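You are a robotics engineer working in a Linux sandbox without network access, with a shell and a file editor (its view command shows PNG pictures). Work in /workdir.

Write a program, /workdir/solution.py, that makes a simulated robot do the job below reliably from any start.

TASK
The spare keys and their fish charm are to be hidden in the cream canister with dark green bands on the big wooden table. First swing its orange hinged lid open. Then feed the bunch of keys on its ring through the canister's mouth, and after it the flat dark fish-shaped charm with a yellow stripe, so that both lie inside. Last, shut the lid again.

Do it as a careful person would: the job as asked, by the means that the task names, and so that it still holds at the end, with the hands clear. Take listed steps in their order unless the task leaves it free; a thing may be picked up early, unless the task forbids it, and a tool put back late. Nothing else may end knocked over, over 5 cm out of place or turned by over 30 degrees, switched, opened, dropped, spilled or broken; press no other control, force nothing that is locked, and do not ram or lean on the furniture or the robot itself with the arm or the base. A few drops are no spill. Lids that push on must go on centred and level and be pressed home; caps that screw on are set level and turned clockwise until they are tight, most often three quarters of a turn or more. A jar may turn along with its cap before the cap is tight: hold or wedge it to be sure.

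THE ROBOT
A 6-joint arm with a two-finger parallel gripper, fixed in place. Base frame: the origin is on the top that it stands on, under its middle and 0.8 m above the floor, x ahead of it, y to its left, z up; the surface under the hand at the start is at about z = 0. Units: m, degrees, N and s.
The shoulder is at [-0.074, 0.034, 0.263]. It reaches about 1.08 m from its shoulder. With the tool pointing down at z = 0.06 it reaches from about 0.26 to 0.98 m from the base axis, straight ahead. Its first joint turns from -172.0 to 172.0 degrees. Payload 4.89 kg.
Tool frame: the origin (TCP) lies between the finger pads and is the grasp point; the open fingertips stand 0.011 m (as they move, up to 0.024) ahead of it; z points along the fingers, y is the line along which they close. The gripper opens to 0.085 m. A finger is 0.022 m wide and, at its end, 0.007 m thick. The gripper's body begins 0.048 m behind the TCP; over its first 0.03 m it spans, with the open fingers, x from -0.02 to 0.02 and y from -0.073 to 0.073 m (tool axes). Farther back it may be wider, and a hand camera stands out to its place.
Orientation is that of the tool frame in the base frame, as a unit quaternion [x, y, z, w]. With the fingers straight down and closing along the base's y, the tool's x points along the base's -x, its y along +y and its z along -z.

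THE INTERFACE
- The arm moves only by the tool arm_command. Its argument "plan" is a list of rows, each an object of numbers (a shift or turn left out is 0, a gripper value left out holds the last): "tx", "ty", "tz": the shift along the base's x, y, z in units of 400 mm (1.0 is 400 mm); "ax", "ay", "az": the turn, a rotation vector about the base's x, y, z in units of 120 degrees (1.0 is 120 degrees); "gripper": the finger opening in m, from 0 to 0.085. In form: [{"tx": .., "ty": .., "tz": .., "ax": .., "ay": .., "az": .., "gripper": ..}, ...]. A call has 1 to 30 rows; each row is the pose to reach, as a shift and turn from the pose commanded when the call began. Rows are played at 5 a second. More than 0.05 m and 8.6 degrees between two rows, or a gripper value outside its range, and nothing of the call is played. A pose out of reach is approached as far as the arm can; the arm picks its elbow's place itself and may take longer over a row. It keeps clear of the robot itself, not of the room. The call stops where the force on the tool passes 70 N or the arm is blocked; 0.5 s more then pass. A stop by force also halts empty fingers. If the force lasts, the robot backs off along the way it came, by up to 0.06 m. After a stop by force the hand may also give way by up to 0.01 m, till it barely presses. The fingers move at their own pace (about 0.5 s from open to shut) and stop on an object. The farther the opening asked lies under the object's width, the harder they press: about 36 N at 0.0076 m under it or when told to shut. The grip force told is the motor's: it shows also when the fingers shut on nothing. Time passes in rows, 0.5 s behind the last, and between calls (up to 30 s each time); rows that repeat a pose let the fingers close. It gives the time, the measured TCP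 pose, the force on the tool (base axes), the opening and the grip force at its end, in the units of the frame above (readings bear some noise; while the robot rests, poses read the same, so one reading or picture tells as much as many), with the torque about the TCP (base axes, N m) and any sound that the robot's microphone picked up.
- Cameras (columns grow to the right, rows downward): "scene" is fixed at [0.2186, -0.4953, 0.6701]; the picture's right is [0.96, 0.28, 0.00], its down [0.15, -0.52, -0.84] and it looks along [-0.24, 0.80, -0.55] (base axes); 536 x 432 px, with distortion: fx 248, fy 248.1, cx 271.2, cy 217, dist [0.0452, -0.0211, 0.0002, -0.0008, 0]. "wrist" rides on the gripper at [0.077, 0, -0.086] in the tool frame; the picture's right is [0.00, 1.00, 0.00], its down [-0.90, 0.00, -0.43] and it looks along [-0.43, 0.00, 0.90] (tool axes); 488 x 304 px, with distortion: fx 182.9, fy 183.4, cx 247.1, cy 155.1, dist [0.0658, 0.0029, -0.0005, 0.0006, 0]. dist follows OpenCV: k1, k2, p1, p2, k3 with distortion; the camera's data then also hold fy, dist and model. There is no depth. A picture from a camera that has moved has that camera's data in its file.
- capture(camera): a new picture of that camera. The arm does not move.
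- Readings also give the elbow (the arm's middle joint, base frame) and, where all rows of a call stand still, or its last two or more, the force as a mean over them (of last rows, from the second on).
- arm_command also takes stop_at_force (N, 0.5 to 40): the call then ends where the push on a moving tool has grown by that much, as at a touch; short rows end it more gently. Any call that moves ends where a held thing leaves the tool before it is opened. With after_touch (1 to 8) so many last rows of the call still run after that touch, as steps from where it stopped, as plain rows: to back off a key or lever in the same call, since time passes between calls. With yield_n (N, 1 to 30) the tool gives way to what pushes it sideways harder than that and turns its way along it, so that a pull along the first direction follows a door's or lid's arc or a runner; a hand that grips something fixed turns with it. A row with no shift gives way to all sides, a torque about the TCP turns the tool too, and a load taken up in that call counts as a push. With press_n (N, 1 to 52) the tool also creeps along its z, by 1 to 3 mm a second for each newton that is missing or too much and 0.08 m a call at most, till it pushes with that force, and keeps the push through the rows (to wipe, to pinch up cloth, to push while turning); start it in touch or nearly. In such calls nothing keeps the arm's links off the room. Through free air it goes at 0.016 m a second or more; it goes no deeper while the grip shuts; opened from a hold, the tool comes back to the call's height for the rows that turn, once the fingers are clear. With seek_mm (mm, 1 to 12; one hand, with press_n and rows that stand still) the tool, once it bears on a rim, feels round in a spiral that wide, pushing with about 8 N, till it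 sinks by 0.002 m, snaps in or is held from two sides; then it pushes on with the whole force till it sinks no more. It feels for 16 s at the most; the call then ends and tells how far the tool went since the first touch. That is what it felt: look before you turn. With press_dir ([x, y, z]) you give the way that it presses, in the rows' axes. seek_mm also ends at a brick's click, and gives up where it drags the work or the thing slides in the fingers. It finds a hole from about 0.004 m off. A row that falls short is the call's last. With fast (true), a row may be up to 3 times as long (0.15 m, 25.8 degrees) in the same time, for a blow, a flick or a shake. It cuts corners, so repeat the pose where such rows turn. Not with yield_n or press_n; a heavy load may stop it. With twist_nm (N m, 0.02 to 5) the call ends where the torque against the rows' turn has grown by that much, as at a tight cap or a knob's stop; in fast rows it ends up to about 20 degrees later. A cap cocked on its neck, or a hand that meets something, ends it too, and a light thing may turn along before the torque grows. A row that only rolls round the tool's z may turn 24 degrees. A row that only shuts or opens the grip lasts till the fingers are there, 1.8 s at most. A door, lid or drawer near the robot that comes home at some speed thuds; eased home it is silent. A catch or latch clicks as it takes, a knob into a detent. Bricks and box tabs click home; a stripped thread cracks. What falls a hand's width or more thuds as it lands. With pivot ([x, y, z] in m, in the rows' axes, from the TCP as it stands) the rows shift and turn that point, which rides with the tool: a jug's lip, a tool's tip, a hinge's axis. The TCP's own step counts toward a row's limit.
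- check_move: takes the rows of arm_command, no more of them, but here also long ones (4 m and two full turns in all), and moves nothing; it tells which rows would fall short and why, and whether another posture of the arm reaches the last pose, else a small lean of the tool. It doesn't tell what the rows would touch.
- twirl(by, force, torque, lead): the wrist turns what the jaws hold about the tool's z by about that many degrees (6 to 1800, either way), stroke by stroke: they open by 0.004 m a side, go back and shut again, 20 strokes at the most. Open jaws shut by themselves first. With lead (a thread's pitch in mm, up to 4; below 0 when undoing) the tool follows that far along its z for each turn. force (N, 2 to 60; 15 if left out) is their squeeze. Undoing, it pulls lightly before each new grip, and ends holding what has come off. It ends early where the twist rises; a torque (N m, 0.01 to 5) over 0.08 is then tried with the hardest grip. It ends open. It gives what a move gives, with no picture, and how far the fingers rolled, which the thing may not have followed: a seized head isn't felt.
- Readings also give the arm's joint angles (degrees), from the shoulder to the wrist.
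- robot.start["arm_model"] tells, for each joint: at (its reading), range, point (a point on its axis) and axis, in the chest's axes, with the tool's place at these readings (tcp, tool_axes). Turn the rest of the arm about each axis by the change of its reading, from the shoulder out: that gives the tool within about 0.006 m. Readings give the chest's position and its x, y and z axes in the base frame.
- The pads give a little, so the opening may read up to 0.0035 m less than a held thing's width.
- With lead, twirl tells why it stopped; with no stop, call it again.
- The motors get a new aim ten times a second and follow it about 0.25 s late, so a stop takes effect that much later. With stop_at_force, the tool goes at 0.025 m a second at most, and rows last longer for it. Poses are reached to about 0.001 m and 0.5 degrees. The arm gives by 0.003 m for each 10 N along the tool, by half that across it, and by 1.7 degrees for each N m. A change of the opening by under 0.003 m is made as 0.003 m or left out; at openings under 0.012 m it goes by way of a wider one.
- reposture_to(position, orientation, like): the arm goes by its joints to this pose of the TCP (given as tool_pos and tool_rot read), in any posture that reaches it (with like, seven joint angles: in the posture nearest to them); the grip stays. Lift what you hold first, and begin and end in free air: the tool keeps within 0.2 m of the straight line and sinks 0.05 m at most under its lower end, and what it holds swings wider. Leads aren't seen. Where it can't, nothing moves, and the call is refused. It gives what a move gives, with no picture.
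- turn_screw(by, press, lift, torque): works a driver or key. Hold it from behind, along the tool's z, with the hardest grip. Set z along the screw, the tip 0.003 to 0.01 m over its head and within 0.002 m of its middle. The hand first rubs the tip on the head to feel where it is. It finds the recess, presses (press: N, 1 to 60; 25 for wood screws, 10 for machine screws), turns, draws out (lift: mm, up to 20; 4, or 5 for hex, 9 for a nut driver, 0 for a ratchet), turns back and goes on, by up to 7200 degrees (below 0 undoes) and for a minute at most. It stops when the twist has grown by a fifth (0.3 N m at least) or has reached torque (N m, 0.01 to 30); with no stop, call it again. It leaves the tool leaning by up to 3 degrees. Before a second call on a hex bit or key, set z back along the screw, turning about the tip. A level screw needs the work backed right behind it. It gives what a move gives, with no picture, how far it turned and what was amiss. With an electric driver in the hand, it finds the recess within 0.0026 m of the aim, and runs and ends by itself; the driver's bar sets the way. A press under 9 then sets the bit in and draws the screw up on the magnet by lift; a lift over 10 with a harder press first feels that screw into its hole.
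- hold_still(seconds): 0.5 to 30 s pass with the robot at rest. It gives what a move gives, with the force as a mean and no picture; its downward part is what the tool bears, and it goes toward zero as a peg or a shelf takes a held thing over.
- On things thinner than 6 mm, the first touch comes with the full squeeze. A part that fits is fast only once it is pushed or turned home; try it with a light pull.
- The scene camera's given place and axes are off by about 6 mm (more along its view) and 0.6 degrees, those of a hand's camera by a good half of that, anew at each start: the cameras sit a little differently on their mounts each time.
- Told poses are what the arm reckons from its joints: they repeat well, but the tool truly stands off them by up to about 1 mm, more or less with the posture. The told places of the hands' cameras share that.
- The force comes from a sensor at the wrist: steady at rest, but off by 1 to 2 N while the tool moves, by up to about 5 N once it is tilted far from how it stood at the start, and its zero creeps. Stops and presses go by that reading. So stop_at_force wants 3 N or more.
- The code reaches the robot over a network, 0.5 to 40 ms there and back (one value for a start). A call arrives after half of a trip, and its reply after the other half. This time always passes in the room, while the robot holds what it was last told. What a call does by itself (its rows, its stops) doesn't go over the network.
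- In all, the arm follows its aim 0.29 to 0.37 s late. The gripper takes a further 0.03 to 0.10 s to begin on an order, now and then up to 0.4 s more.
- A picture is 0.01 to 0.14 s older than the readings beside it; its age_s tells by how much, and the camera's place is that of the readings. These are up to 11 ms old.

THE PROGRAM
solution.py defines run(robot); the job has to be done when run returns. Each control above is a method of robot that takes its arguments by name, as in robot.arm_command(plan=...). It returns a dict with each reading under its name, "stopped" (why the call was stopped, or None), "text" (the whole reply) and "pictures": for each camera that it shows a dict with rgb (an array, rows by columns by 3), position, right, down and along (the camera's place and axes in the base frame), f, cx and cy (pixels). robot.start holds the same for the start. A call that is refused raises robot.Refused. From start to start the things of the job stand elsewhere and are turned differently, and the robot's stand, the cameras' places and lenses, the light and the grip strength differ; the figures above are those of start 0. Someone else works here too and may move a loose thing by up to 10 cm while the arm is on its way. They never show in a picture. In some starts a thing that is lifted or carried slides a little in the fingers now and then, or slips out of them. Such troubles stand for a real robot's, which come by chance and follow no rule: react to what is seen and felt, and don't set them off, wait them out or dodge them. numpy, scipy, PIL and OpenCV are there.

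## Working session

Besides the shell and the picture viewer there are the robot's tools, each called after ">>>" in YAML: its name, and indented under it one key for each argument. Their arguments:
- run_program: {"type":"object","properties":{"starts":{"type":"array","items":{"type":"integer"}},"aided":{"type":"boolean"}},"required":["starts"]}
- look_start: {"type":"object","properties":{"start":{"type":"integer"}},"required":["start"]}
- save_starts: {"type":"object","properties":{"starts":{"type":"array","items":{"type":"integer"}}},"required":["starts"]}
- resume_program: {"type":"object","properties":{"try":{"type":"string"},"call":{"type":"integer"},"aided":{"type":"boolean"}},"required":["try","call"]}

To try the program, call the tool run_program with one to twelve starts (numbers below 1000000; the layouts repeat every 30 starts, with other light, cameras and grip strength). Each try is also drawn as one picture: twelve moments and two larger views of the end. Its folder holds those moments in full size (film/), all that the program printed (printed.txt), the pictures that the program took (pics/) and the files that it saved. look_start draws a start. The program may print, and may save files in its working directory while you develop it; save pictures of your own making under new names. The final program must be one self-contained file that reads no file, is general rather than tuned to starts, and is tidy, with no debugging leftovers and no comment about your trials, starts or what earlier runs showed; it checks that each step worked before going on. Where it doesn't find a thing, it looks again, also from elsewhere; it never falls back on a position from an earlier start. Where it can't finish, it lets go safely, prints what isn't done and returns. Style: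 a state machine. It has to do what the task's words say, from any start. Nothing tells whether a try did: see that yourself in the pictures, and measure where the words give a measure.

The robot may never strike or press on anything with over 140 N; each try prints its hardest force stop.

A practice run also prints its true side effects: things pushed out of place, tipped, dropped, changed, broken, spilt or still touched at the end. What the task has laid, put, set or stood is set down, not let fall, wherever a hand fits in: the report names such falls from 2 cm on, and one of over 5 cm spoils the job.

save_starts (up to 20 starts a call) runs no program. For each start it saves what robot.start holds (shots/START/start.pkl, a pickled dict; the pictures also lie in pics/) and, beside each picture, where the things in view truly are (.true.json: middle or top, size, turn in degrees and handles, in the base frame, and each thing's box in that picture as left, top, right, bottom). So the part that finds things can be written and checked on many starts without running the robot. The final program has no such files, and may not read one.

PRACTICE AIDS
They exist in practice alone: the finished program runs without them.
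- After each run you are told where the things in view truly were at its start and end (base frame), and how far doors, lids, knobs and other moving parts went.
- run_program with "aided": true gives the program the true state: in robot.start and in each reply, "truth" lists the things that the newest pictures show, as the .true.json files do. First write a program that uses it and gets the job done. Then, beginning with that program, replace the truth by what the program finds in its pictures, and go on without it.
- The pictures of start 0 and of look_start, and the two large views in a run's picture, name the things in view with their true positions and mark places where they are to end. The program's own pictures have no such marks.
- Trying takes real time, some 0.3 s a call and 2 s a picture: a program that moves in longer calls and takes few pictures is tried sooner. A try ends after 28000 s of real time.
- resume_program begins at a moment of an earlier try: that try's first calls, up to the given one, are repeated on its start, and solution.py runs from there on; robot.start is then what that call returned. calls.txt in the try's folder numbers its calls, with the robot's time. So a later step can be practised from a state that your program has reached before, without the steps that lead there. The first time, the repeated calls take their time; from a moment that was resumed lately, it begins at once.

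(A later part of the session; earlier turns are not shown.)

>>> run_program:
  starts: [206,326,208,316,313,317,318,322,332,63,65,72]
  aided: true

```text
start 206: the program ran to its end; ended at 576 s after 217 calls; force stops 0; side effects: none; picture: runs/037_start206/film.png
truly, at the start (base frame, m): tea canister lid middle [0.036, 0.712, 0.134], turned to -0.0 degrees (shut 0.0, open 110.0); bunch of keys middle [0.045, 0.444, 0.003], turned -54.0 degrees; fish magnet middle [0.0, 0.843, 0.003], turned -90.0 degrees
truly, at the end (base frame, m): tea canister lid middle [-0.013, 0.648, 0.134], turned to -0.0 degrees (shut 0.0, open 110.0); walnut middle [-0.2, 0.543, 0.016], turned -147.0 degrees; walnut middle [-0.2, 0.5, 0.016], turned -97.0 degrees; shelled walnut middle [-0.22, 0.68, 0.006], turned -90.0 degrees; walnut middle [-0.245, 0.544, 0.016], turned 80.0 degrees; shelled walnut middle [-0.22, 0.716, 0.006], turned -90.0 degrees; walnut middle [-0.245, 0.501, 0.015], turned 103.0 degrees; shelled walnut middle [-0.256, 0.68, 0.006], turned -90.0 degrees; shelled walnut middle [-0.256, 0.716, 0.006], turned -90.0 degrees; shelled walnut middle [-0.292, 0.68, 0.006], turned -90.0 degrees; shelled walnut middle [-0.292, 0.716, 0.006], turned -90.0 degrees; pomegranate middle [-0.229, 0.33, 0.034], turned -21.0 degrees; brass pestle middle [-0.38, 0.665, 0.075], turned -90.0 degrees; steel catch bowl middle [-0.26, 0.87, 0.023], turned -166.0 degrees; pomegranate middle [-0.319, 0.331, 0.034], turned 126.0 degrees
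truly, parts that move: tea canister lid turns from 0 (shut) to 110 (open) degrees: -0 at the start, -0 to 104.1 on the way, -0 at the end
LIFT_LID: the fingers missed the tab
CHECK_CANISTER: the canister does not show clearly
MOVED call 17 t 37 check_canister tea canister [0.036, 0.711] 170.0 -> [-0.013, 0.648] 170.0 tool [0.05 0.76 0.21] [0.08 0.74 0.26]
CHECK_CANISTER: the canister has to be looked at in its new place
FEED: the bunch of keys slipped out of the fingers
FEED: the bunch of keys slipped out of the fingers
MOVED call 99 t 252 pick bunch of keys [0.015, 0.518] 110.0 -> [0.004, 0.53] 114.0 tool [-0.02  0.53  0.03] [-0.02  0.53  0.08]
PICK: the bunch of keys slipped out of the fingers
FEED: the bunch of keys does not fit through the mouth as it is held
MOVED call 138 t 365 pick bunch of keys [0.018, 0.488] 114.0 -> [0.013, 0.49] 115.0 tool [-0.02  0.5   0.03] [-0.02  0.5   0.07]
PICK: the bunch of keys slipped out of the fingers
MOVED call 153 t 413 pick bunch of keys [0.014, 0.49] 115.0 -> [0.01, 0.492] 116.0 tool [-0.02  0.5   0.03] [-0.02  0.5   0.07]
PICK: the bunch of keys slipped out of the fingers

start 326: the program ran to its end; ended at 265 s after 119 calls; force stops 0; side effects: none; picture: runs/037_start326/film.png
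truly, at the start (base frame, m): tea canister lid middle [0.036, 0.712, 0.134], turned to -0.0 degrees (shut 0.0, open 110.0); bunch of keys middle [0.045, 0.444, 0.003], turned -54.0 degrees; tea canister middle [0.036, 0.711, 0.065], turned 170.0 degrees; fish magnet middle [0.0, 0.843, 0.003], turned -90.0 degrees
truly, at the end (base frame, m): tea canister lid middle [-0.038, 0.649, 0.134], turned to -0.0 degrees (shut 0.0, open 110.0); tea canister middle [-0.039, 0.648, 0.065], turned 171.0 degrees; cork middle [-0.08, 0.48, 0.015], turned -90.0 degrees; walnut middle [-0.2, 0.543, 0.016], turned -147.0 degrees; walnut middle [-0.2, 0.5, 0.016], turned -97.0 degrees; shelled walnut middle [-0.22, 0.68, 0.006], turned -90.0 degrees; walnut middle [-0.245, 0.543, 0.016], turned 80.0 degrees; walnut middle [-0.245, 0.5, 0.015], turned 103.0 degrees; shelled walnut middle [-0.22, 0.716, 0.006], turned -90.0 degrees; shelled walnut middle [-0.256, 0.68, 0.006], turned -90.0 degrees; shelled walnut middle [-0.256, 0.716, 0.006], turned -90.0 degrees; shelled walnut middle [-0.292, 0.68, 0.006], turned -90.0 degrees; shelled walnut middle [-0.292, 0.716, 0.006], turned -90.0 degrees; brass pestle middle [-0.38, 0.665, 0.075], turned -90.0 degrees; pomegranate middle [-0.229, 0.33, 0.034], turned -21.0 degrees; steel catch bowl middle [-0.26, 0.87, 0.023], turned -166.0 degrees
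truly, parts that move: tea canister lid turns from 0 (shut) to 110 (open) degrees: -0 at the start, -0 to 104.9 on the way, -0 at the end
MOVED call 21 t 51 push_lid_open tea canister [0.036, 0.711] 170.0 -> [-0.009, 0.672] 172.0 tool [0.04 0.74 0.25] [0.04 0.74 0.2 ]
MOVED call 23 t 53 push_lid_open tea canister [-0.009, 0.672] 172.0 -> [-0.038, 0.648] 171.0 tool [0.04 0.74 0.2 ] [0.04 0.74 0.25]
PUSH_LID_OPEN: the canister is not where it was
CHECK_CANISTER: the canister has to be looked at in its new place
FEED: the bunch of keys slipped out of the fingers

start 208: the program ran to its end; ended at 260 s after 113 calls; force stops 0; side effects: none; picture: runs/037_start208/film.png
truly, at the start (base frame, m): tea canister lid middle [0.489, 0.48, 0.134], turned to -0.0 degrees (shut 0.0, open 110.0); bunch of keys middle [0.322, 0.319, 0.003], turned -21.0 degrees; tea canister middle [0.49, 0.479, 0.065], turned -140.0 degrees; fish magnet middle [0.561, 0.561, 0.003], turned -135.0 degrees
truly, at the end (base frame, m): tea canister lid middle [0.49, 0.48, 0.134], turned to -0.0 degrees (shut 0.0, open 110.0); tea canister middle [0.491, 0.479, 0.065], turned -140.0 degrees; cork middle [0.247, 0.361, 0.015], turned -135.0 degrees; walnut middle [0.207, 0.49, 0.016], turned 168.0 degrees; walnut middle [0.176, 0.459, 0.016], turned -142.0 degrees; steel catch bowl middle [0.396, 0.764, 0.023], turned 149.0 degrees; walnut middle [0.176, 0.522, 0.016], turned 35.0 degrees; walnut middle [0.145, 0.492, 0.015], turned 58.0 degrees; ripe tomato middle [0.532, 0.816, 0.023], turned -151.0 degrees
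truly, parts that move: tea canister lid turns from 0 (shut) to 110 (open) degrees: -0 at the start, -0 to 105.7 on the way, -0 at the end

start 316: the program ran to its end; ended at 258 s after 109 calls; force stops 0; side effects: none; picture: runs/037_start316/film.png
truly, at the start (base frame, m): tea canister lid middle [0.118, 0.878, 0.134], turned to -0.0 degrees (shut 0.0, open 110.0); bunch of keys middle [0.108, 0.682, 0.003], turned 74.0 degrees; tea canister middle [0.117, 0.879, 0.065], turned 63.0 degrees; fish magnet middle [0.05, 0.993, 0.003], turned -90.0 degrees; pomegranate middle [-0.179, 0.48, 0.034], turned -21.0 degrees; pomegranate middle [-0.269, 0.481, 0.034], turned 126.0 degrees; pomegranate middle [-0.179, 0.393, 0.035], turned 50.0 degrees; pomegranate middle [-0.267, 0.393, 0.034], turned 47.0 degrees; walnut middle [-0.195, 0.651, 0.015], turned 103.0 degrees; walnut middle [-0.15, 0.65, 0.016], turned -97.0 degrees
truly, at the end (base frame, m): tea canister lid middle [0.119, 0.88, 0.134], turned to -0.0 degrees (shut 0.0, open 110.0); tea canister middle [0.118, 0.88, 0.065], turned 62.0 degrees; shelled walnut middle [-0.17, 0.866, 0.006], turned -90.0 degrees; shelled walnut middle [-0.17, 0.83, 0.006], turned -90.0 degrees; cork middle [-0.03, 0.63, 0.015], turned -90.0 degrees; shelled walnut middle [-0.206, 0.866, 0.006], turned -90.0 degrees; shelled walnut middle [-0.206, 0.83, 0.006], turned -90.0 degrees; walnut middle [-0.15, 0.693, 0.016], turned -147.0 degrees; steel catch bowl middle [-0.21, 1.02, 0.023], turned -166.0 degrees; shelled walnut middle [-0.242, 0.866, 0.006], turned -90.0 degrees; walnut middle [-0.15, 0.65, 0.016], turned -97.0 degrees; shelled walnut middle [-0.242, 0.83, 0.006], turned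 -90.0 degrees; walnut middle [-0.195, 0.694, 0.016], turned 80.0 degrees; ripe tomato middle [-0.15, 1.153, 0.023], turned -106.0 degrees; walnut middle [-0.195, 0.651, 0.015], turned 103.0 degrees; brass pestle middle [-0.33, 0.815, 0.075], turned -90.0 degrees
truly, parts that move: tea canister lid turns from 0 (shut) to 110 (open) degrees: -0 at the start, -0 to 106 on the way, -0 at the end

start 313: the program ran to its end; ended at 201 s after 84 calls; force stops 0; side effects: none; picture: runs/037_start313/film.png
truly, at the start (base frame, m): tea canister lid middle [0.436, 0.432, 0.134], turned to -0.0 degrees (shut 0.0, open 110.0); bunch of keys middle [0.39, 0.32, 0.003], turned 148.0 degrees; tea canister middle [0.436, 0.433, 0.065], turned 34.0 degrees; fish magnet middle [0.561, 0.561, 0.003], turned -135.0 degrees; walnut middle [0.145, 0.492, 0.015], turned 58.0 degrees; walnut middle [0.176, 0.459, 0.016], turned -142.0 degrees; pomegranate middle [0.036, 0.36, 0.034], turned -66.0 degrees; walnut middle [0.176, 0.522, 0.016], turned 35.0 degrees; pomegranate middle [-0.027, 0.424, 0.034], turned 81.0 degrees; walnut middle [0.207, 0.49, 0.016], turned 168.0 degrees
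truly, at the end (base frame, m): tea canister lid middle [0.437, 0.433, 0.134], turned to -0.0 degrees (shut 0.0, open 110.0); tea canister middle [0.436, 0.434, 0.065], turned 34.0 degrees; cork middle [0.247, 0.361, 0.015], turned -135.0 degrees; walnut middle [0.207, 0.49, 0.016], turned 168.0 degrees; walnut middle [0.176, 0.459, 0.016], turned -142.0 degrees; walnut middle [0.176, 0.522, 0.016], turned 35.0 degrees; shelled walnut middle [0.239, 0.652, 0.006], turned -135.0 degrees; walnut middle [0.145, 0.492, 0.015], turned 58.0 degrees; steel catch bowl middle [0.396, 0.764, 0.023], turned 149.0 degrees; brass pestle middle [0.166, 0.704, 0.075], turned -135.0 degrees; ripe tomato middle [0.532, 0.816, 0.023], turned -151.0 degrees; pomegranate middle [0.036, 0.36, 0.034], turned -66.0 degrees
truly, parts that move: tea canister lid turns from 0 (shut) to 110 (open) degrees: -0 at the start, -0 to 104.8 on the way, -0 at the end

start 317: the program ran to its end; ended at 254 s after 104 calls; force stops 0; side effects: none; picture: runs/037_start317/film.png
truly, at the start (base frame, m): tea canister lid middle [0.091, 0.717, 0.134], turned to -0.0 degrees (shut 0.0, open 110.0); bunch of keys middle [0.099, 0.491, 0.003], turned 163.0 degrees; tea canister middle [0.091, 0.716, 0.065], turned -165.0 degrees; fish magnet middle [0.05, 0.893, 0.003], turned -90.0 degrees
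truly, at the end (base frame, m): tea canister lid middle [0.09, 0.716, 0.134], turned to -0.0 degrees (shut 0.0, open 110.0); tea canister middle [0.09, 0.715, 0.065], turned -166.0 degrees; cork middle [-0.03, 0.53, 0.015], turned -90.0 degrees; walnut middle [-0.15, 0.593, 0.016], turned -147.0 degrees; walnut middle [-0.15, 0.55, 0.016], turned -97.0 degrees; shelled walnut middle [-0.17, 0.73, 0.006], turned -90.0 degrees; shelled walnut middle [-0.17, 0.766, 0.006], turned -90.0 degrees; walnut middle [-0.195, 0.594, 0.016], turned 80.0 degrees; walnut middle [-0.195, 0.551, 0.015], turned 103.0 degrees; shelled walnut middle [-0.206, 0.73, 0.006], turned -90.0 degrees; shelled walnut middle [-0.206, 0.766, 0.006], turned -90.0 degrees; shelled walnut middle [-0.242, 0.73, 0.006], turned -90.0 degrees; shelled walnut middle [-0.242, 0.766, 0.006], turned -90.0 degrees; pomegranate middle [-0.179, 0.38, 0.034], turned -21.0 degrees
truly, parts that move: tea canister lid turns from 0 (shut) to 110 (open) degrees: -0 at the start, -0 to 105.5 on the way, -0 at the end

start 318: the program ran to its end; ended at 229 s after 98 calls; force stops 0; side effects: none; picture: runs/037_start318/film.png
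truly, at the start (base frame, m): tea canister lid middle [0.638, 0.49, 0.134], turned to -0.0 degrees (shut 0.0, open 110.0); bunch of keys middle [0.421, 0.523, 0.003], turned -45.0 degrees; tea canister middle [0.637, 0.49, 0.065], turned 112.0 degrees; fish magnet middle [0.702, 0.632, 0.003], turned -135.0 degrees
truly, at the end (base frame, m): tea canister lid middle [0.585, 0.501, 0.134], turned to -0.0 degrees (shut 0.0, open 110.0); tea canister middle [0.584, 0.501, 0.065], turned 113.0 degrees; cork middle [0.389, 0.431, 0.015], turned -135.0 degrees; walnut middle [0.348, 0.561, 0.016], turned 168.0 degrees; walnut middle [0.318, 0.53, 0.016], turned -142.0 degrees; shelled walnut middle [0.431, 0.671, 0.006], turned -135.0 degrees; shelled walnut middle [0.457, 0.697, 0.006], turned -135.0 degrees; walnut middle [0.317, 0.593, 0.016], turned 35.0 degrees; shelled walnut middle [0.406, 0.697, 0.006], turned -135.0 degrees; walnut middle [0.287, 0.563, 0.015], turned 58.0 degrees; shelled walnut middle [0.431, 0.722, 0.006], turned -135.0 degrees; shelled walnut middle [0.38, 0.722, 0.006], turned -135.0 degrees; shelled walnut middle [0.406, 0.748, 0.006], turned -135.0 degrees; brass pestle middle [0.308, 0.774, 0.075], turned -135.0 degrees; steel catch bowl middle [0.537, 0.834, 0.023], turned 149.0 degrees; pomegranate middle [0.177, 0.43, 0.034], turned -66.0 degrees
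truly, parts that move: tea canister lid turns from 0 (shut) to 110 (open) degrees: -0 at the start, -0 to 106.4 on the way, -0 at the end
MOVED call 8 t 24 lift_lid tea canister [0.637, 0.49] 112.0 -> [0.584, 0.5] 112.0 tool [0.64 0.41 0.22] [0.71 0.52 0.19]
LIFT_LID: the canister is not where it was

start 322: the program ran to its end; ended at 194 s after 84 calls; force stops 0; side effects: none; picture: runs/037_start322/film.png
truly, at the start (base frame, m): tea canister lid middle [0.472, 0.565, 0.134], turned to -0.0 degrees (shut 0.0, open 110.0); bunch of keys middle [0.676, 0.472, 0.003], turned -151.0 degrees; tea canister middle [0.472, 0.566, 0.065], turned -43.0 degrees; fish magnet middle [0.667, 0.596, 0.003], turned -135.0 degrees; cork middle [0.354, 0.396, 0.015], turned -135.0 degrees; pomegranate middle [0.142, 0.395, 0.034], turned -66.0 degrees; walnut middle [0.282, 0.495, 0.016], turned -142.0 degrees; walnut middle [0.313, 0.525, 0.016], turned 168.0 degrees; pomegranate middle [0.08, 0.334, 0.035], turned 5.0 degrees; walnut middle [0.251, 0.527, 0.015], turned 58.0 degrees; walnut middle [0.282, 0.557, 0.016], turned 35.0 degrees; pomegranate middle [0.079, 0.459, 0.034], turned 81.0 degrees
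truly, at the end (base frame, m): tea canister lid middle [0.471, 0.566, 0.134], turned to -0.0 degrees (shut 0.0, open 110.0); tea canister middle [0.472, 0.567, 0.065], turned -44.0 degrees; shelled walnut middle [0.421, 0.662, 0.006], turned -135.0 degrees; shelled walnut middle [0.396, 0.636, 0.006], turned -135.0 degrees; shelled walnut middle [0.396, 0.687, 0.006], turned -135.0 degrees; shelled walnut middle [0.37, 0.662, 0.006], turned -135.0 degrees; shelled walnut middle [0.37, 0.712, 0.006], turned -135.0 degrees; steel catch bowl middle [0.502, 0.799, 0.023], turned 149.0 degrees; shelled walnut middle [0.345, 0.687, 0.006], turned -135.0 degrees; walnut middle [0.313, 0.525, 0.016], turned 168.0 degrees; walnut middle [0.282, 0.557, 0.016], turned 35.0 degrees; brass pestle middle [0.272, 0.739, 0.075], turned -135.0 degrees; walnut middle [0.282, 0.495, 0.016], turned -142.0 degrees; cork middle [0.354, 0.396, 0.015], turned -135.0 degrees; walnut middle [0.251, 0.527, 0.015], turned 58.0 degrees; ripe tomato middle [0.639, 0.851, 0.023], turned -151.0 degrees
truly, parts that move: tea canister lid turns from 0 (shut) to 110 (open) degrees: -0 at the start, -0 to 105.5 on the way, -0 at the end

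start 332: the program ran to its end; ended at 279 s after 126 calls; force stops 0; side effects: none; picture: runs/037_start332/film.png
truly, at the start (base frame, m): tea canister lid middle [0.588, 0.546, 0.134], turned to -0.0 degrees (shut 0.0, open 110.0); bunch of keys middle [0.46, 0.502, 0.003], turned 18.0 degrees; tea canister middle [0.589, 0.545, 0.065], turned -152.0 degrees; fish magnet middle [0.702, 0.632, 0.003], turned -135.0 degrees; cork middle [0.389, 0.431, 0.015], turned -135.0 degrees
truly, at the end (base frame, m): tea canister lid middle [0.568, 0.585, 0.134], turned to -0.0 degrees (shut 0.0, open 110.0); tea canister middle [0.569, 0.584, 0.065], turned -130.0 degrees; shelled walnut middle [0.431, 0.672, 0.006], turned -135.0 degrees; shelled walnut middle [0.456, 0.697, 0.006], turned -135.0 degrees; cork middle [0.389, 0.431, 0.015], turned -135.0 degrees; walnut middle [0.348, 0.561, 0.016], turned 168.0 degrees; shelled walnut middle [0.405, 0.697, 0.006], turned -135.0 degrees; shelled walnut middle [0.431, 0.722, 0.006], turned -135.0 degrees; walnut middle [0.318, 0.53, 0.016], turned -142.0 degrees; walnut middle [0.317, 0.593, 0.016], turned 35.0 degrees; shelled walnut middle [0.38, 0.722, 0.006], turned -135.0 degrees; shelled walnut middle [0.405, 0.748, 0.006], turned -135.0 degrees; walnut middle [0.287, 0.563, 0.015], turned 58.0 degrees; steel catch bowl middle [0.537, 0.834, 0.023], turned 149.0 degrees; brass pestle middle [0.307, 0.774, 0.075], turned -135.0 degrees; ripe tomato middle [0.674, 0.886, 0.023], turned -151.0 degrees
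truly, parts that move: tea canister lid turns from 0 (shut) to 110 (open) degrees: -0 at the start, -0 to 110 on the way, -0 at the end
MOVED call 53 t 139 pick tea canister [0.589, 0.545] -152.0 -> [0.561, 0.593] -152.0 tool [0.46 0.56 0.18] [0.49 0.51 0.08]
MOVED call 63 t 156 feed tea canister [0.563, 0.592] -150.0 -> [0.569, 0.584] -131.0 tool [0.54 0.53 0.19] [0.6  0.55 0.21]
FEED: the canister is not where it was
CHECK_CANISTER: the canister does not show clearly
CHECK_CANISTER: the canister does not show clearly
CHECK_CANISTER: the canister does not show clearly

start 63: the program ran to its end; ended at 277 s after 120 calls; force stops 0; side effects: none; picture: runs/037_start63/film.png
truly, at the start (base frame, m): tea canister lid middle [0.579, 0.565, 0.134], turned to -0.0 degrees (shut 0.0, open 110.0); bunch of keys middle [0.262, 0.416, 0.003], turned 23.0 degrees; tea canister middle [0.579, 0.566, 0.065], turned -14.0 degrees; fish magnet middle [0.667, 0.667, 0.003], turned -135.0 degrees; pomegranate middle [0.142, 0.466, 0.034], turned -66.0 degrees; pomegranate middle [0.079, 0.53, 0.034], turned 81.0 degrees; pomegranate middle [0.08, 0.405, 0.035], turned 5.0 degrees; pomegranate middle [0.018, 0.467, 0.034], turned 2.0 degrees; walnut middle [0.251, 0.598, 0.015], turned 58.0 degrees; walnut middle [0.282, 0.565, 0.016], turned -142.0 degrees; dried lime middle [0.011, 0.329, 0.015], turned 68.0 degrees; dried lime middle [-0.021, 0.36, 0.015], turned -73.0 degrees; dried lime middle [0.043, 0.297, 0.015], turned 76.0 degrees; walnut middle [0.282, 0.628, 0.016], turned 35.0 degrees; walnut middle [0.313, 0.596, 0.016], turned 168.0 degrees; cork middle [0.354, 0.467, 0.015], turned -135.0 degrees
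truly, at the end (base frame, m): tea canister lid middle [0.666, 0.571, 0.134], turned to -0.0 degrees (shut 0.0, open 110.0); tea canister middle [0.667, 0.572, 0.065], turned -15.0 degrees; shelled walnut middle [0.421, 0.732, 0.006], turned -135.0 degrees; shelled walnut middle [0.396, 0.707, 0.006], turned -135.0 degrees; steel catch bowl middle [0.502, 0.87, 0.023], turned 149.0 degrees; ripe tomato middle [0.639, 0.922, 0.023], turned -151.0 degrees; shelled walnut middle [0.396, 0.758, 0.006], turned -135.0 degrees; shelled walnut middle [0.37, 0.732, 0.006], turned -135.0 degrees; shelled walnut middle [0.37, 0.783, 0.006], turned -135.0 degrees; cork middle [0.354, 0.467, 0.015], turned -135.0 degrees; walnut middle [0.313, 0.596, 0.016], turned 168.0 degrees; ripe tomato middle [0.685, 0.968, 0.024], turned -125.0 degrees; shelled walnut middle [0.345, 0.758, 0.006], turned -135.0 degrees; ripe tomato middle [0.59, 0.97, 0.024], turned -176.0 degrees; walnut middle [0.282, 0.628, 0.016], turned 35.0 degrees; walnut middle [0.282, 0.565, 0.016], turned -142.0 degrees
truly, parts that move: tea canister lid turns from 0 (shut) to 110 (open) degrees: -0 at the start, -0 to 104.2 on the way, -0 at the end
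MOVED call 26 t 73 lift_lid tea canister [0.579, 0.566] -14.0 -> [0.651, 0.57] -14.0 tool [0.42 0.53 0.07] [0.55 0.46 0.18]
LIFT_LID: the canister is not where it was
MOVED call 28 t 76 check_canister tea canister [0.651, 0.57] -14.0 -> [0.664, 0.57] -15.0 tool [0.55 0.46 0.18] [0.64 0.52 0.21]
CHECK_CANISTER: the canister has to be looked at in its new place
PICK: the bunch of keys slipped out of the fingers

start 65: the program ran to its end; ended at 244 s after 109 calls; force stops 0; side effects: none; picture: runs/037_start65/film.png
truly, at the start (base frame, m): tea canister lid middle [0.025, 0.729, 0.134], turned to -0.0 degrees (shut 0.0, open 110.0); bunch of keys middle [0.087, 0.525, 0.003], turned 169.0 degrees; tea canister middle [0.025, 0.73, 0.065], turned -16.0 degrees; fish magnet middle [0.0, 0.943, 0.003], turned -90.0 degrees
truly, at the end (base frame, m): tea canister lid middle [0.036, 0.816, 0.134], turned to -0.0 degrees (shut 0.0, open 110.0); tea canister middle [0.036, 0.817, 0.065], turned -17.0 degrees; shelled walnut middle [-0.22, 0.816, 0.006], turned -90.0 degrees; shelled walnut middle [-0.22, 0.78, 0.006], turned -90.0 degrees; cork middle [-0.08, 0.58, 0.015], turned -90.0 degrees; shelled walnut middle [-0.256, 0.816, 0.006], turned -90.0 degrees; shelled walnut middle [-0.256, 0.78, 0.006], turned -90.0 degrees; steel catch bowl middle [-0.26, 0.97, 0.023], turned -166.0 degrees; walnut middle [-0.2, 0.643, 0.016], turned -147.0 degrees; ripe tomato middle [-0.2, 1.103, 0.023], turned -106.0 degrees; shelled walnut middle [-0.292, 0.816, 0.006], turned -90.0 degrees; walnut middle [-0.2, 0.6, 0.016], turned -97.0 degrees
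truly, parts that move: tea canister lid turns from 0 (shut) to 110 (open) degrees: -0 at the start, -0 to 106.1 on the way, -0 at the end
MOVED call 26 t 69 lift_lid tea canister [0.025, 0.73] -16.0 -> [0.035, 0.816] -18.0 tool [-0.14  0.86  0.07] [-0.    0.63  0.18]
LIFT_LID: the canister is not where it was
CHECK_CANISTER: the canister has to be looked at in its new place

start 72: the program ran to its end; ended at 237 s after 92 calls; force stops 0; side effects: none; picture: runs/037_start72/film.png
truly, at the start (base frame, m): tea canister lid middle [0.46, 0.49, 0.134], turned to -0.0 degrees (shut 0.0, open 110.0); bunch of keys middle [0.602, 0.432, 0.003], turned 120.0 degrees; tea canister middle [0.461, 0.489, 0.065], turned -122.0 degrees; fish magnet middle [0.632, 0.561, 0.003], turned -135.0 degrees
truly, at the end (base frame, m): tea canister lid middle [0.461, 0.491, 0.134], turned to -0.0 degrees (shut 0.0, open 110.0); tea canister middle [0.462, 0.49, 0.065], turned -122.0 degrees; cork middle [0.318, 0.361, 0.015], turned -135.0 degrees; shelled walnut middle [0.36, 0.601, 0.006], turned -135.0 degrees; shelled walnut middle [0.386, 0.626, 0.006], turned -135.0 degrees; walnut middle [0.277, 0.49, 0.016], turned 168.0 degrees; shelled walnut middle [0.36, 0.652, 0.006], turned -135.0 degrees; walnut middle [0.247, 0.459, 0.016], turned -142.0 degrees; walnut middle [0.246, 0.522, 0.016], turned 35.0 degrees; walnut middle [0.216, 0.492, 0.015], turned 58.0 degrees; steel catch bowl middle [0.467, 0.764, 0.023], turned 149.0 degrees; brass pestle middle [0.237, 0.704, 0.075], turned -135.0 degrees; ripe tomato middle [0.603, 0.816, 0.023], turned -151.0 degrees
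truly, parts that move: tea canister lid turns from 0 (shut) to 110 (open) degrees: -0 at the start, -0 to 105.4 on the way, -0 at the end
```

```bash
cd /workdir; grep -n "" runs/037_start332/log.txt | awk -F: '{l=$0} /== pick/ && !a {a=1} {if(a) print}' | sed -n 1,75p | cut -c1-260
```

```text
20:== pick fish can 0.5893 0.5462 yaw 118.1 lid 0.0 cpu 6.4
21:     8 t25.5 rows 16  p [0.6247 0.5777 0.1917] err [ 0.2 -0.2 -0.2] F [0.0, 0.0, -0.4] op 0.0852  
22:     9 t29.1 rows 15  p [0.7204 0.5689 0.1753] err [ 0.6 -0.6 -0.2] F [0.2, -0.3, -0.1] op 0.0852  
23:    10 t32.1 rows 4 {'stop_at_force': 7.0} p [0.7203 0.5694 0.128 ] err [ 0.5 -0.1 -0.3] F [0.6, -0.2, 0.7] op 0.0852  
24:   pic 11 eye [0.7034 0.6335 0.2232] keys [0.46, 0.502, 0.003] 18.0/0 gnet [0.702, 0.632, 0.003] -135.0/0 ster [0.589, 0.545, 0.065] -152.0/0  lid [0.588, 0.546, 0.134] -0.0/None
25:      follow_canister 0.5881 0.5459 yaw 118.0 lid 0.2
26:      mark_shift [ 0.2 -0.8 -0. ]
27:      find fish 0.7018 0.6323 yaw 225.0 face 0
28:    12 t35.8 rows 11  p [0.7056 0.6364 0.1744] err [0.3 0.6 0.1] F [-0.2, -0.5, 0.1] op 0.052  
29:    13 t40.9 rows 5 {'stop_at_force': 7.0} p [0.7054 0.6359 0.0727] err [0.1 0.1 0. ] F [0.1, 0.3, 0.4] op 0.052  
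30:   pic 14 eye [0.7522 0.6985 0.1587] keys [0.46, 0.502, 0.003] 18.0/0 gnet [0.702, 0.632, 0.003] -135.0/0 ster [0.589, 0.545, 0.065] -152.0/0  lid [0.588, 0.546, 0.134] -0.0/None
31:      follow_canister None
32:      mark_shift [-0.6 -0.8 -0. ]
33:      find fish 0.7012 0.6308 yaw 225.0 face 0
34:      grasp -0.005 0.0 188 tilt 0 cost 0.30
35:    15 t42.1 rows 1  p [0.7052 0.6338 0.0552] err [ 0.5 -0.5 -0.5] F [-0.1, 0.1, 0.5] op 0.052  
36:    16 t44.2 rows 7 {'stop_at_force': 4.0} p [0.7049 0.6339 0.0295] err [ 0.2 -0.4 -0.2] F [0.0, -0.2, 0.4] op 0.052  
37:    17 t47.2 rows 14 {'stop_at_force': 4.0} p [0.7049 0.6339 0.0205] err [ 0.2 -0.4  4.8] F [-0.1, -0.2, 1.4] op 0.052 stopped in row 13: the force on the tool changed b 
38:    18 t48.1 rows 1  p [0.7053 0.6349 0.0226] err [ 0.6  0.6 -0.4] F [-0.2, 0.0, 0.4] op 0.052  
39:    19 t49.3 rows 2  p [0.7053 0.6349 0.0226] err [ 0.6  0.6 -0.4] F [-0.1, 0.0, 0.3] op 0.0396  
40:    20 t51.0 rows 5  p [0.7051 0.6349 0.072 ] err [-0.2  0.  -0.6] F [-0.2, 0.0, -0.7] op 0.0396  
41:== set_aside fish can 0.5893 0.5462 yaw 118.1 lid 0.0 cpu 7.7
42:    21 t54.4 rows 12  p [0.614  0.5184 0.2043] err [ 0.2 -0.  -0.4] F [-0.3, 0.3, -0.4] op 0.0396  
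43:    22 t57.4 rows 12  p [0.4578 0.3666 0.1383] err [ 0.4  0.3 -0.2] F [-0.4, 0.2, 0.4] op 0.0396  
44:    23 t61.1 rows 5 {'stop_at_force': 7.0} p [0.4579 0.3669 0.0723] err [ 0.5  0.6 -0.3] F [-0.5, 0.1, 0.1] op 0.0396  
45:    24 t63.6 rows 9 {'stop_at_force': 4.0} p [0.458  0.3666 0.0293] err [ 0.6  0.3 -0.3] F [-0.4, 0.0, 0.2] op 0.0396  
46:    25 t66.2 rows 14 {'stop_at_force': 4.0} p [0.4579 0.3666 0.0227] err [0.5 0.3 6.1] F [-0.3, -0.1, 0.9] op 0.0396 stopped in row 11: the force on the tool changed b 
47:    26 t67.5 rows 2  p [0.4579 0.3666 0.0227] err [0. 0. 0.] F [-0.1, -0.4, 0.4] op 0.0492  
48:    27 t68.7 rows 3  p [0.458  0.3665 0.073 ] err [ 0.1 -0.1  0.3] F [0.5, 0.1, -0.7] op 0.0492  
49:== lift_lid fish can 0.5893 0.5462 yaw 118.1 lid 0.0 cpu 8.0
50:    28 t72.3 rows 14  p [0.4954 0.4256 0.198 ] err [-0.2 -0.1 -0.3] F [-1.1, -0.2, 0.0] op 0.04  
51:    29 t75.7 rows 14  p [0.5318 0.5315 0.1987] err [-0.2 -0.1 -0.2] F [-2.3, 0.4, -0.7] op 0.04  
52:    30 t79.2 rows 14  p [0.543  0.6328 0.1846] err [ 0.1 -0.4 -0.2] F [-2.6, 1.4, -0.1] op 0.04  
53:   pic 31 eye [0.5544 0.6131 0.298 ] keys [0.46, 0.502, 0.003] 18.0/0 gnet [0.455, 0.364, 0.003] -134.0/0 ster [0.589, 0.545, 0.065] -152.0/0  lid [0.588, 0.546, 0.134] -0.0/None
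54:      follow_canister 0.5892 0.5467 yaw 118.2 lid 0.0
55:    32 t80.3 rows 1  p [0.5419 0.6331 0.1847] err [-0.8 -0.5 -0.1] F [-2.3, 1.6, -0.2] op 0.04  
56:    33 t82.8 rows 9 {'stop_at_force': 4.0} p [0.5532 0.6133 0.1458] err [-0.1 -0.5 -0.1] F [-2.9, 1.7, -0.5] op 0.04  
57:    34 t84.2 rows 2  p [0.5528 0.6141 0.1459] err [-0.5  0.3  0. ] F [-1.8, 1.9, -0.4] op 0.0199  
58:    35 t89.0 rows 20  p [0.5905 0.5448 0.2517] err [ 0.4 -0.3  0.6] F [2.1, -0.6, 2.7] op 0.0199  
59:    36 t90.3 rows 2  p [0.5904 0.5448 0.2516] err [ 0.3 -0.3  0.5] F [2.8, -0.5, 1.3] op 0.0404  
60:    37 t91.5 rows 3  p [0.6009 0.5247 0.2908] err [-0.2 -0.3  0.2] F [2.8, -0.6, 0.5] op 0.0404  
61:== push_lid_open fish can 0.5892 0.5467 yaw 118.2 lid 60.0 cpu 8.4
62:    38 t96.4 rows 18  p [0.5844 0.546  0.3111] err [0.3 0.1 0.4] F [0.7, -0.6, 0.4] op 0.0  
63:    39 t100.5 rows 17  p [0.5761 0.5704 0.288 ] err [-0.4 -0.2  0. ] F [-1.1, 0.8, 0.0] op 0.0  
64:    40 t103.1 rows 3 {'stop_at_force': 7.0} p [0.5761 0.5702 0.25  ] err [-0.4 -0.4  0.1] F [-1.3, 1.2, -0.1] op 0.0  
65:   pic 41 eye [0.5325 0.6529 0.3184] keys [0.46, 0.502, 0.003] 18.0/0 gnet [0.455, 0.364, 0.003] -134.0/0 ster [0.589, 0.545, 0.065] -152.0/0  lid [0.602, 0.521, 0.179] 59.9/None
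66:      follow_canister 0.5896 0.5463 yaw 117.9 lid 59.5
67:    42 t106.0 rows 11 {'stop_at_force': 4.0} p [0.5761 0.5705 0.1998] err [-0.4 -0.1 -0.1] F [-1.0, 0.5, 0.0] op 0.0  
68:   pic 43 eye [0.5324 0.6531 0.2684] keys [0.46, 0.502, 0.003] 18.0/0 gnet [0.455, 0.364, 0.003] -134.0/0 ster [0.589, 0.545, 0.065] -152.0/0  lid [0.602, 0.521, 0.179] 59.9/None
69:      follow_canister 0.5893 0.5460 yaw 118.2 lid 60.0
70:    44 t109.8 rows 15 {'stop_at_force': 6.0} p [0.5936 0.5372 0.2345] err [-0.8  0.1 -0.4] F [-1.3, 1.0, -0.6] op 0.0  
71:    45 t113.3 rows 14 {'stop_at_force': 6.0} p [0.6179 0.4917 0.242 ] err [-0.7 -0.1 -0.3] F [-1.3, 0.7, -0.5] op 0.0  
72:    46 t114.3 rows 2  p [0.6029 0.5176 0.2517] err [-0.8 -0.5 -0.3] F [-0.7, 0.4, -0.7] op 0.0  
73:== check_canister fish can 0.5892 0.5467 yaw 118.2 lid 105.0 cpu 9.3
74:    47 t118.3 rows 14 {'stop_at_force': 7.0} p [0.5559 0.4897 0.2754] err [-0.4  0.1  0.1] F [0.9, 0.1, -0.3] op 0.0  
75:   pic 48 eye [0.5891 0.5479 0.3705] keys [0.46, 0.502, 0.003] 18.0/0 gnet [0.455, 0.364, 0.003] -134.0/0 ster [0.589, 0.545, 0.065] -152.0/0  lid [0.622, 0.484, 0.183] 105.2/None
76:      survey_canister 0.5895 0.5468 yaw 118.1 lid 102.0
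77:== pick bunch of keys can 0.5895 0.5468 yaw 118.1 lid 102.0 cpu 10.3
78:    49 t124.2 rows 17 {'stop_at_force': 7.0} p [0.504  0.5291 0.2165] err [-0.3 -0.1 -0.2] F [-0.3, 0.4, 0.0] op 0.0  
79:    50 t130.1 rows 17 {'stop_at_force': 7.0} p [0.4594 0.557  0.1218] err [-0.3 -0.2  0.4] F [-1.3, 0.7, 0.0] op 0.0  
80:   pic 51 eye [0.4602 0.5045 0.2244] keys [0.46, 0.502, 0.003] 18.0/0 gnet [0.455, 0.364, 0.003] -134.0/0 ster [0.589, 0.545, 0.065] -152.0/0  lid [0.622, 0.484, 0.183] 105.2/None
81:      follow_canister None
82:      mark_shift [ 1.6 -0.9 -0. ]
83:      find bunch of keys 0.4603 0.5033 yaw 19.0 face 0
84:    52 t131.6 rows 2  p [0.4593 0.557  0.1764] err [-0.4 -0.2  0.2] F [-1.4, 0.7, -0.2] op 0.0168  
85:    53 t139.0 rows 17 {'stop_at_force': 7.0} p [0.491  0.5139 0.0763] err [-0.3 -0.1 -0.1] F [0.8, 0.7, 0.0] op 0.0168  
86:MOVED call 53 t 139 pick tea canister [0.589, 0.545] -152.0 -> [0.561, 0.593] -152.0 tool [0.46 0.56 0.18] [0.49 0.51 0.08]
87:   pic 54 eye [0.3972 0.4822 0.1348] keys [0.46, 0.502, 0.003] 18.0/0 gnet [0.455, 0.364, 0.003] -134.0/0 ster [0.561, 0.593, 0.065] -152.0/0  lid [0.594, 0.53, 0.183] 106.1/None
88:      follow_canister None
89:      mark_shift [ 0.7 -0.3  0. ]
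90:      find bunch of keys 0.4603 0.5027 yaw 18.0 face 0
91:      grasp 0.032 0.0 180 tilt -18 cost 1.05
92:    55 t140.2 rows 1  p [0.4908 0.513  0.0618] err [-0.7  0.2  0.5] F [0.6, 0.3, 0.3] op 0.0168  
93:    56 t142.3 rows 7 {'stop_at_force': 4.0} p [0.4908 0.513  0.0357] err [-0.7  0.2  0.4] F [0.5, 0.2, 0.1] op 0.0168  
94:    57 t145.5 rows 15 {'stop_at_force': 4.0} p [0.4911 0.5132 0.0265] err [-0.4  0.4  5.2] F [0.7, 0.2, 0.7] op 0.0168 stopped in row 14: the force on the tool changed b 
```

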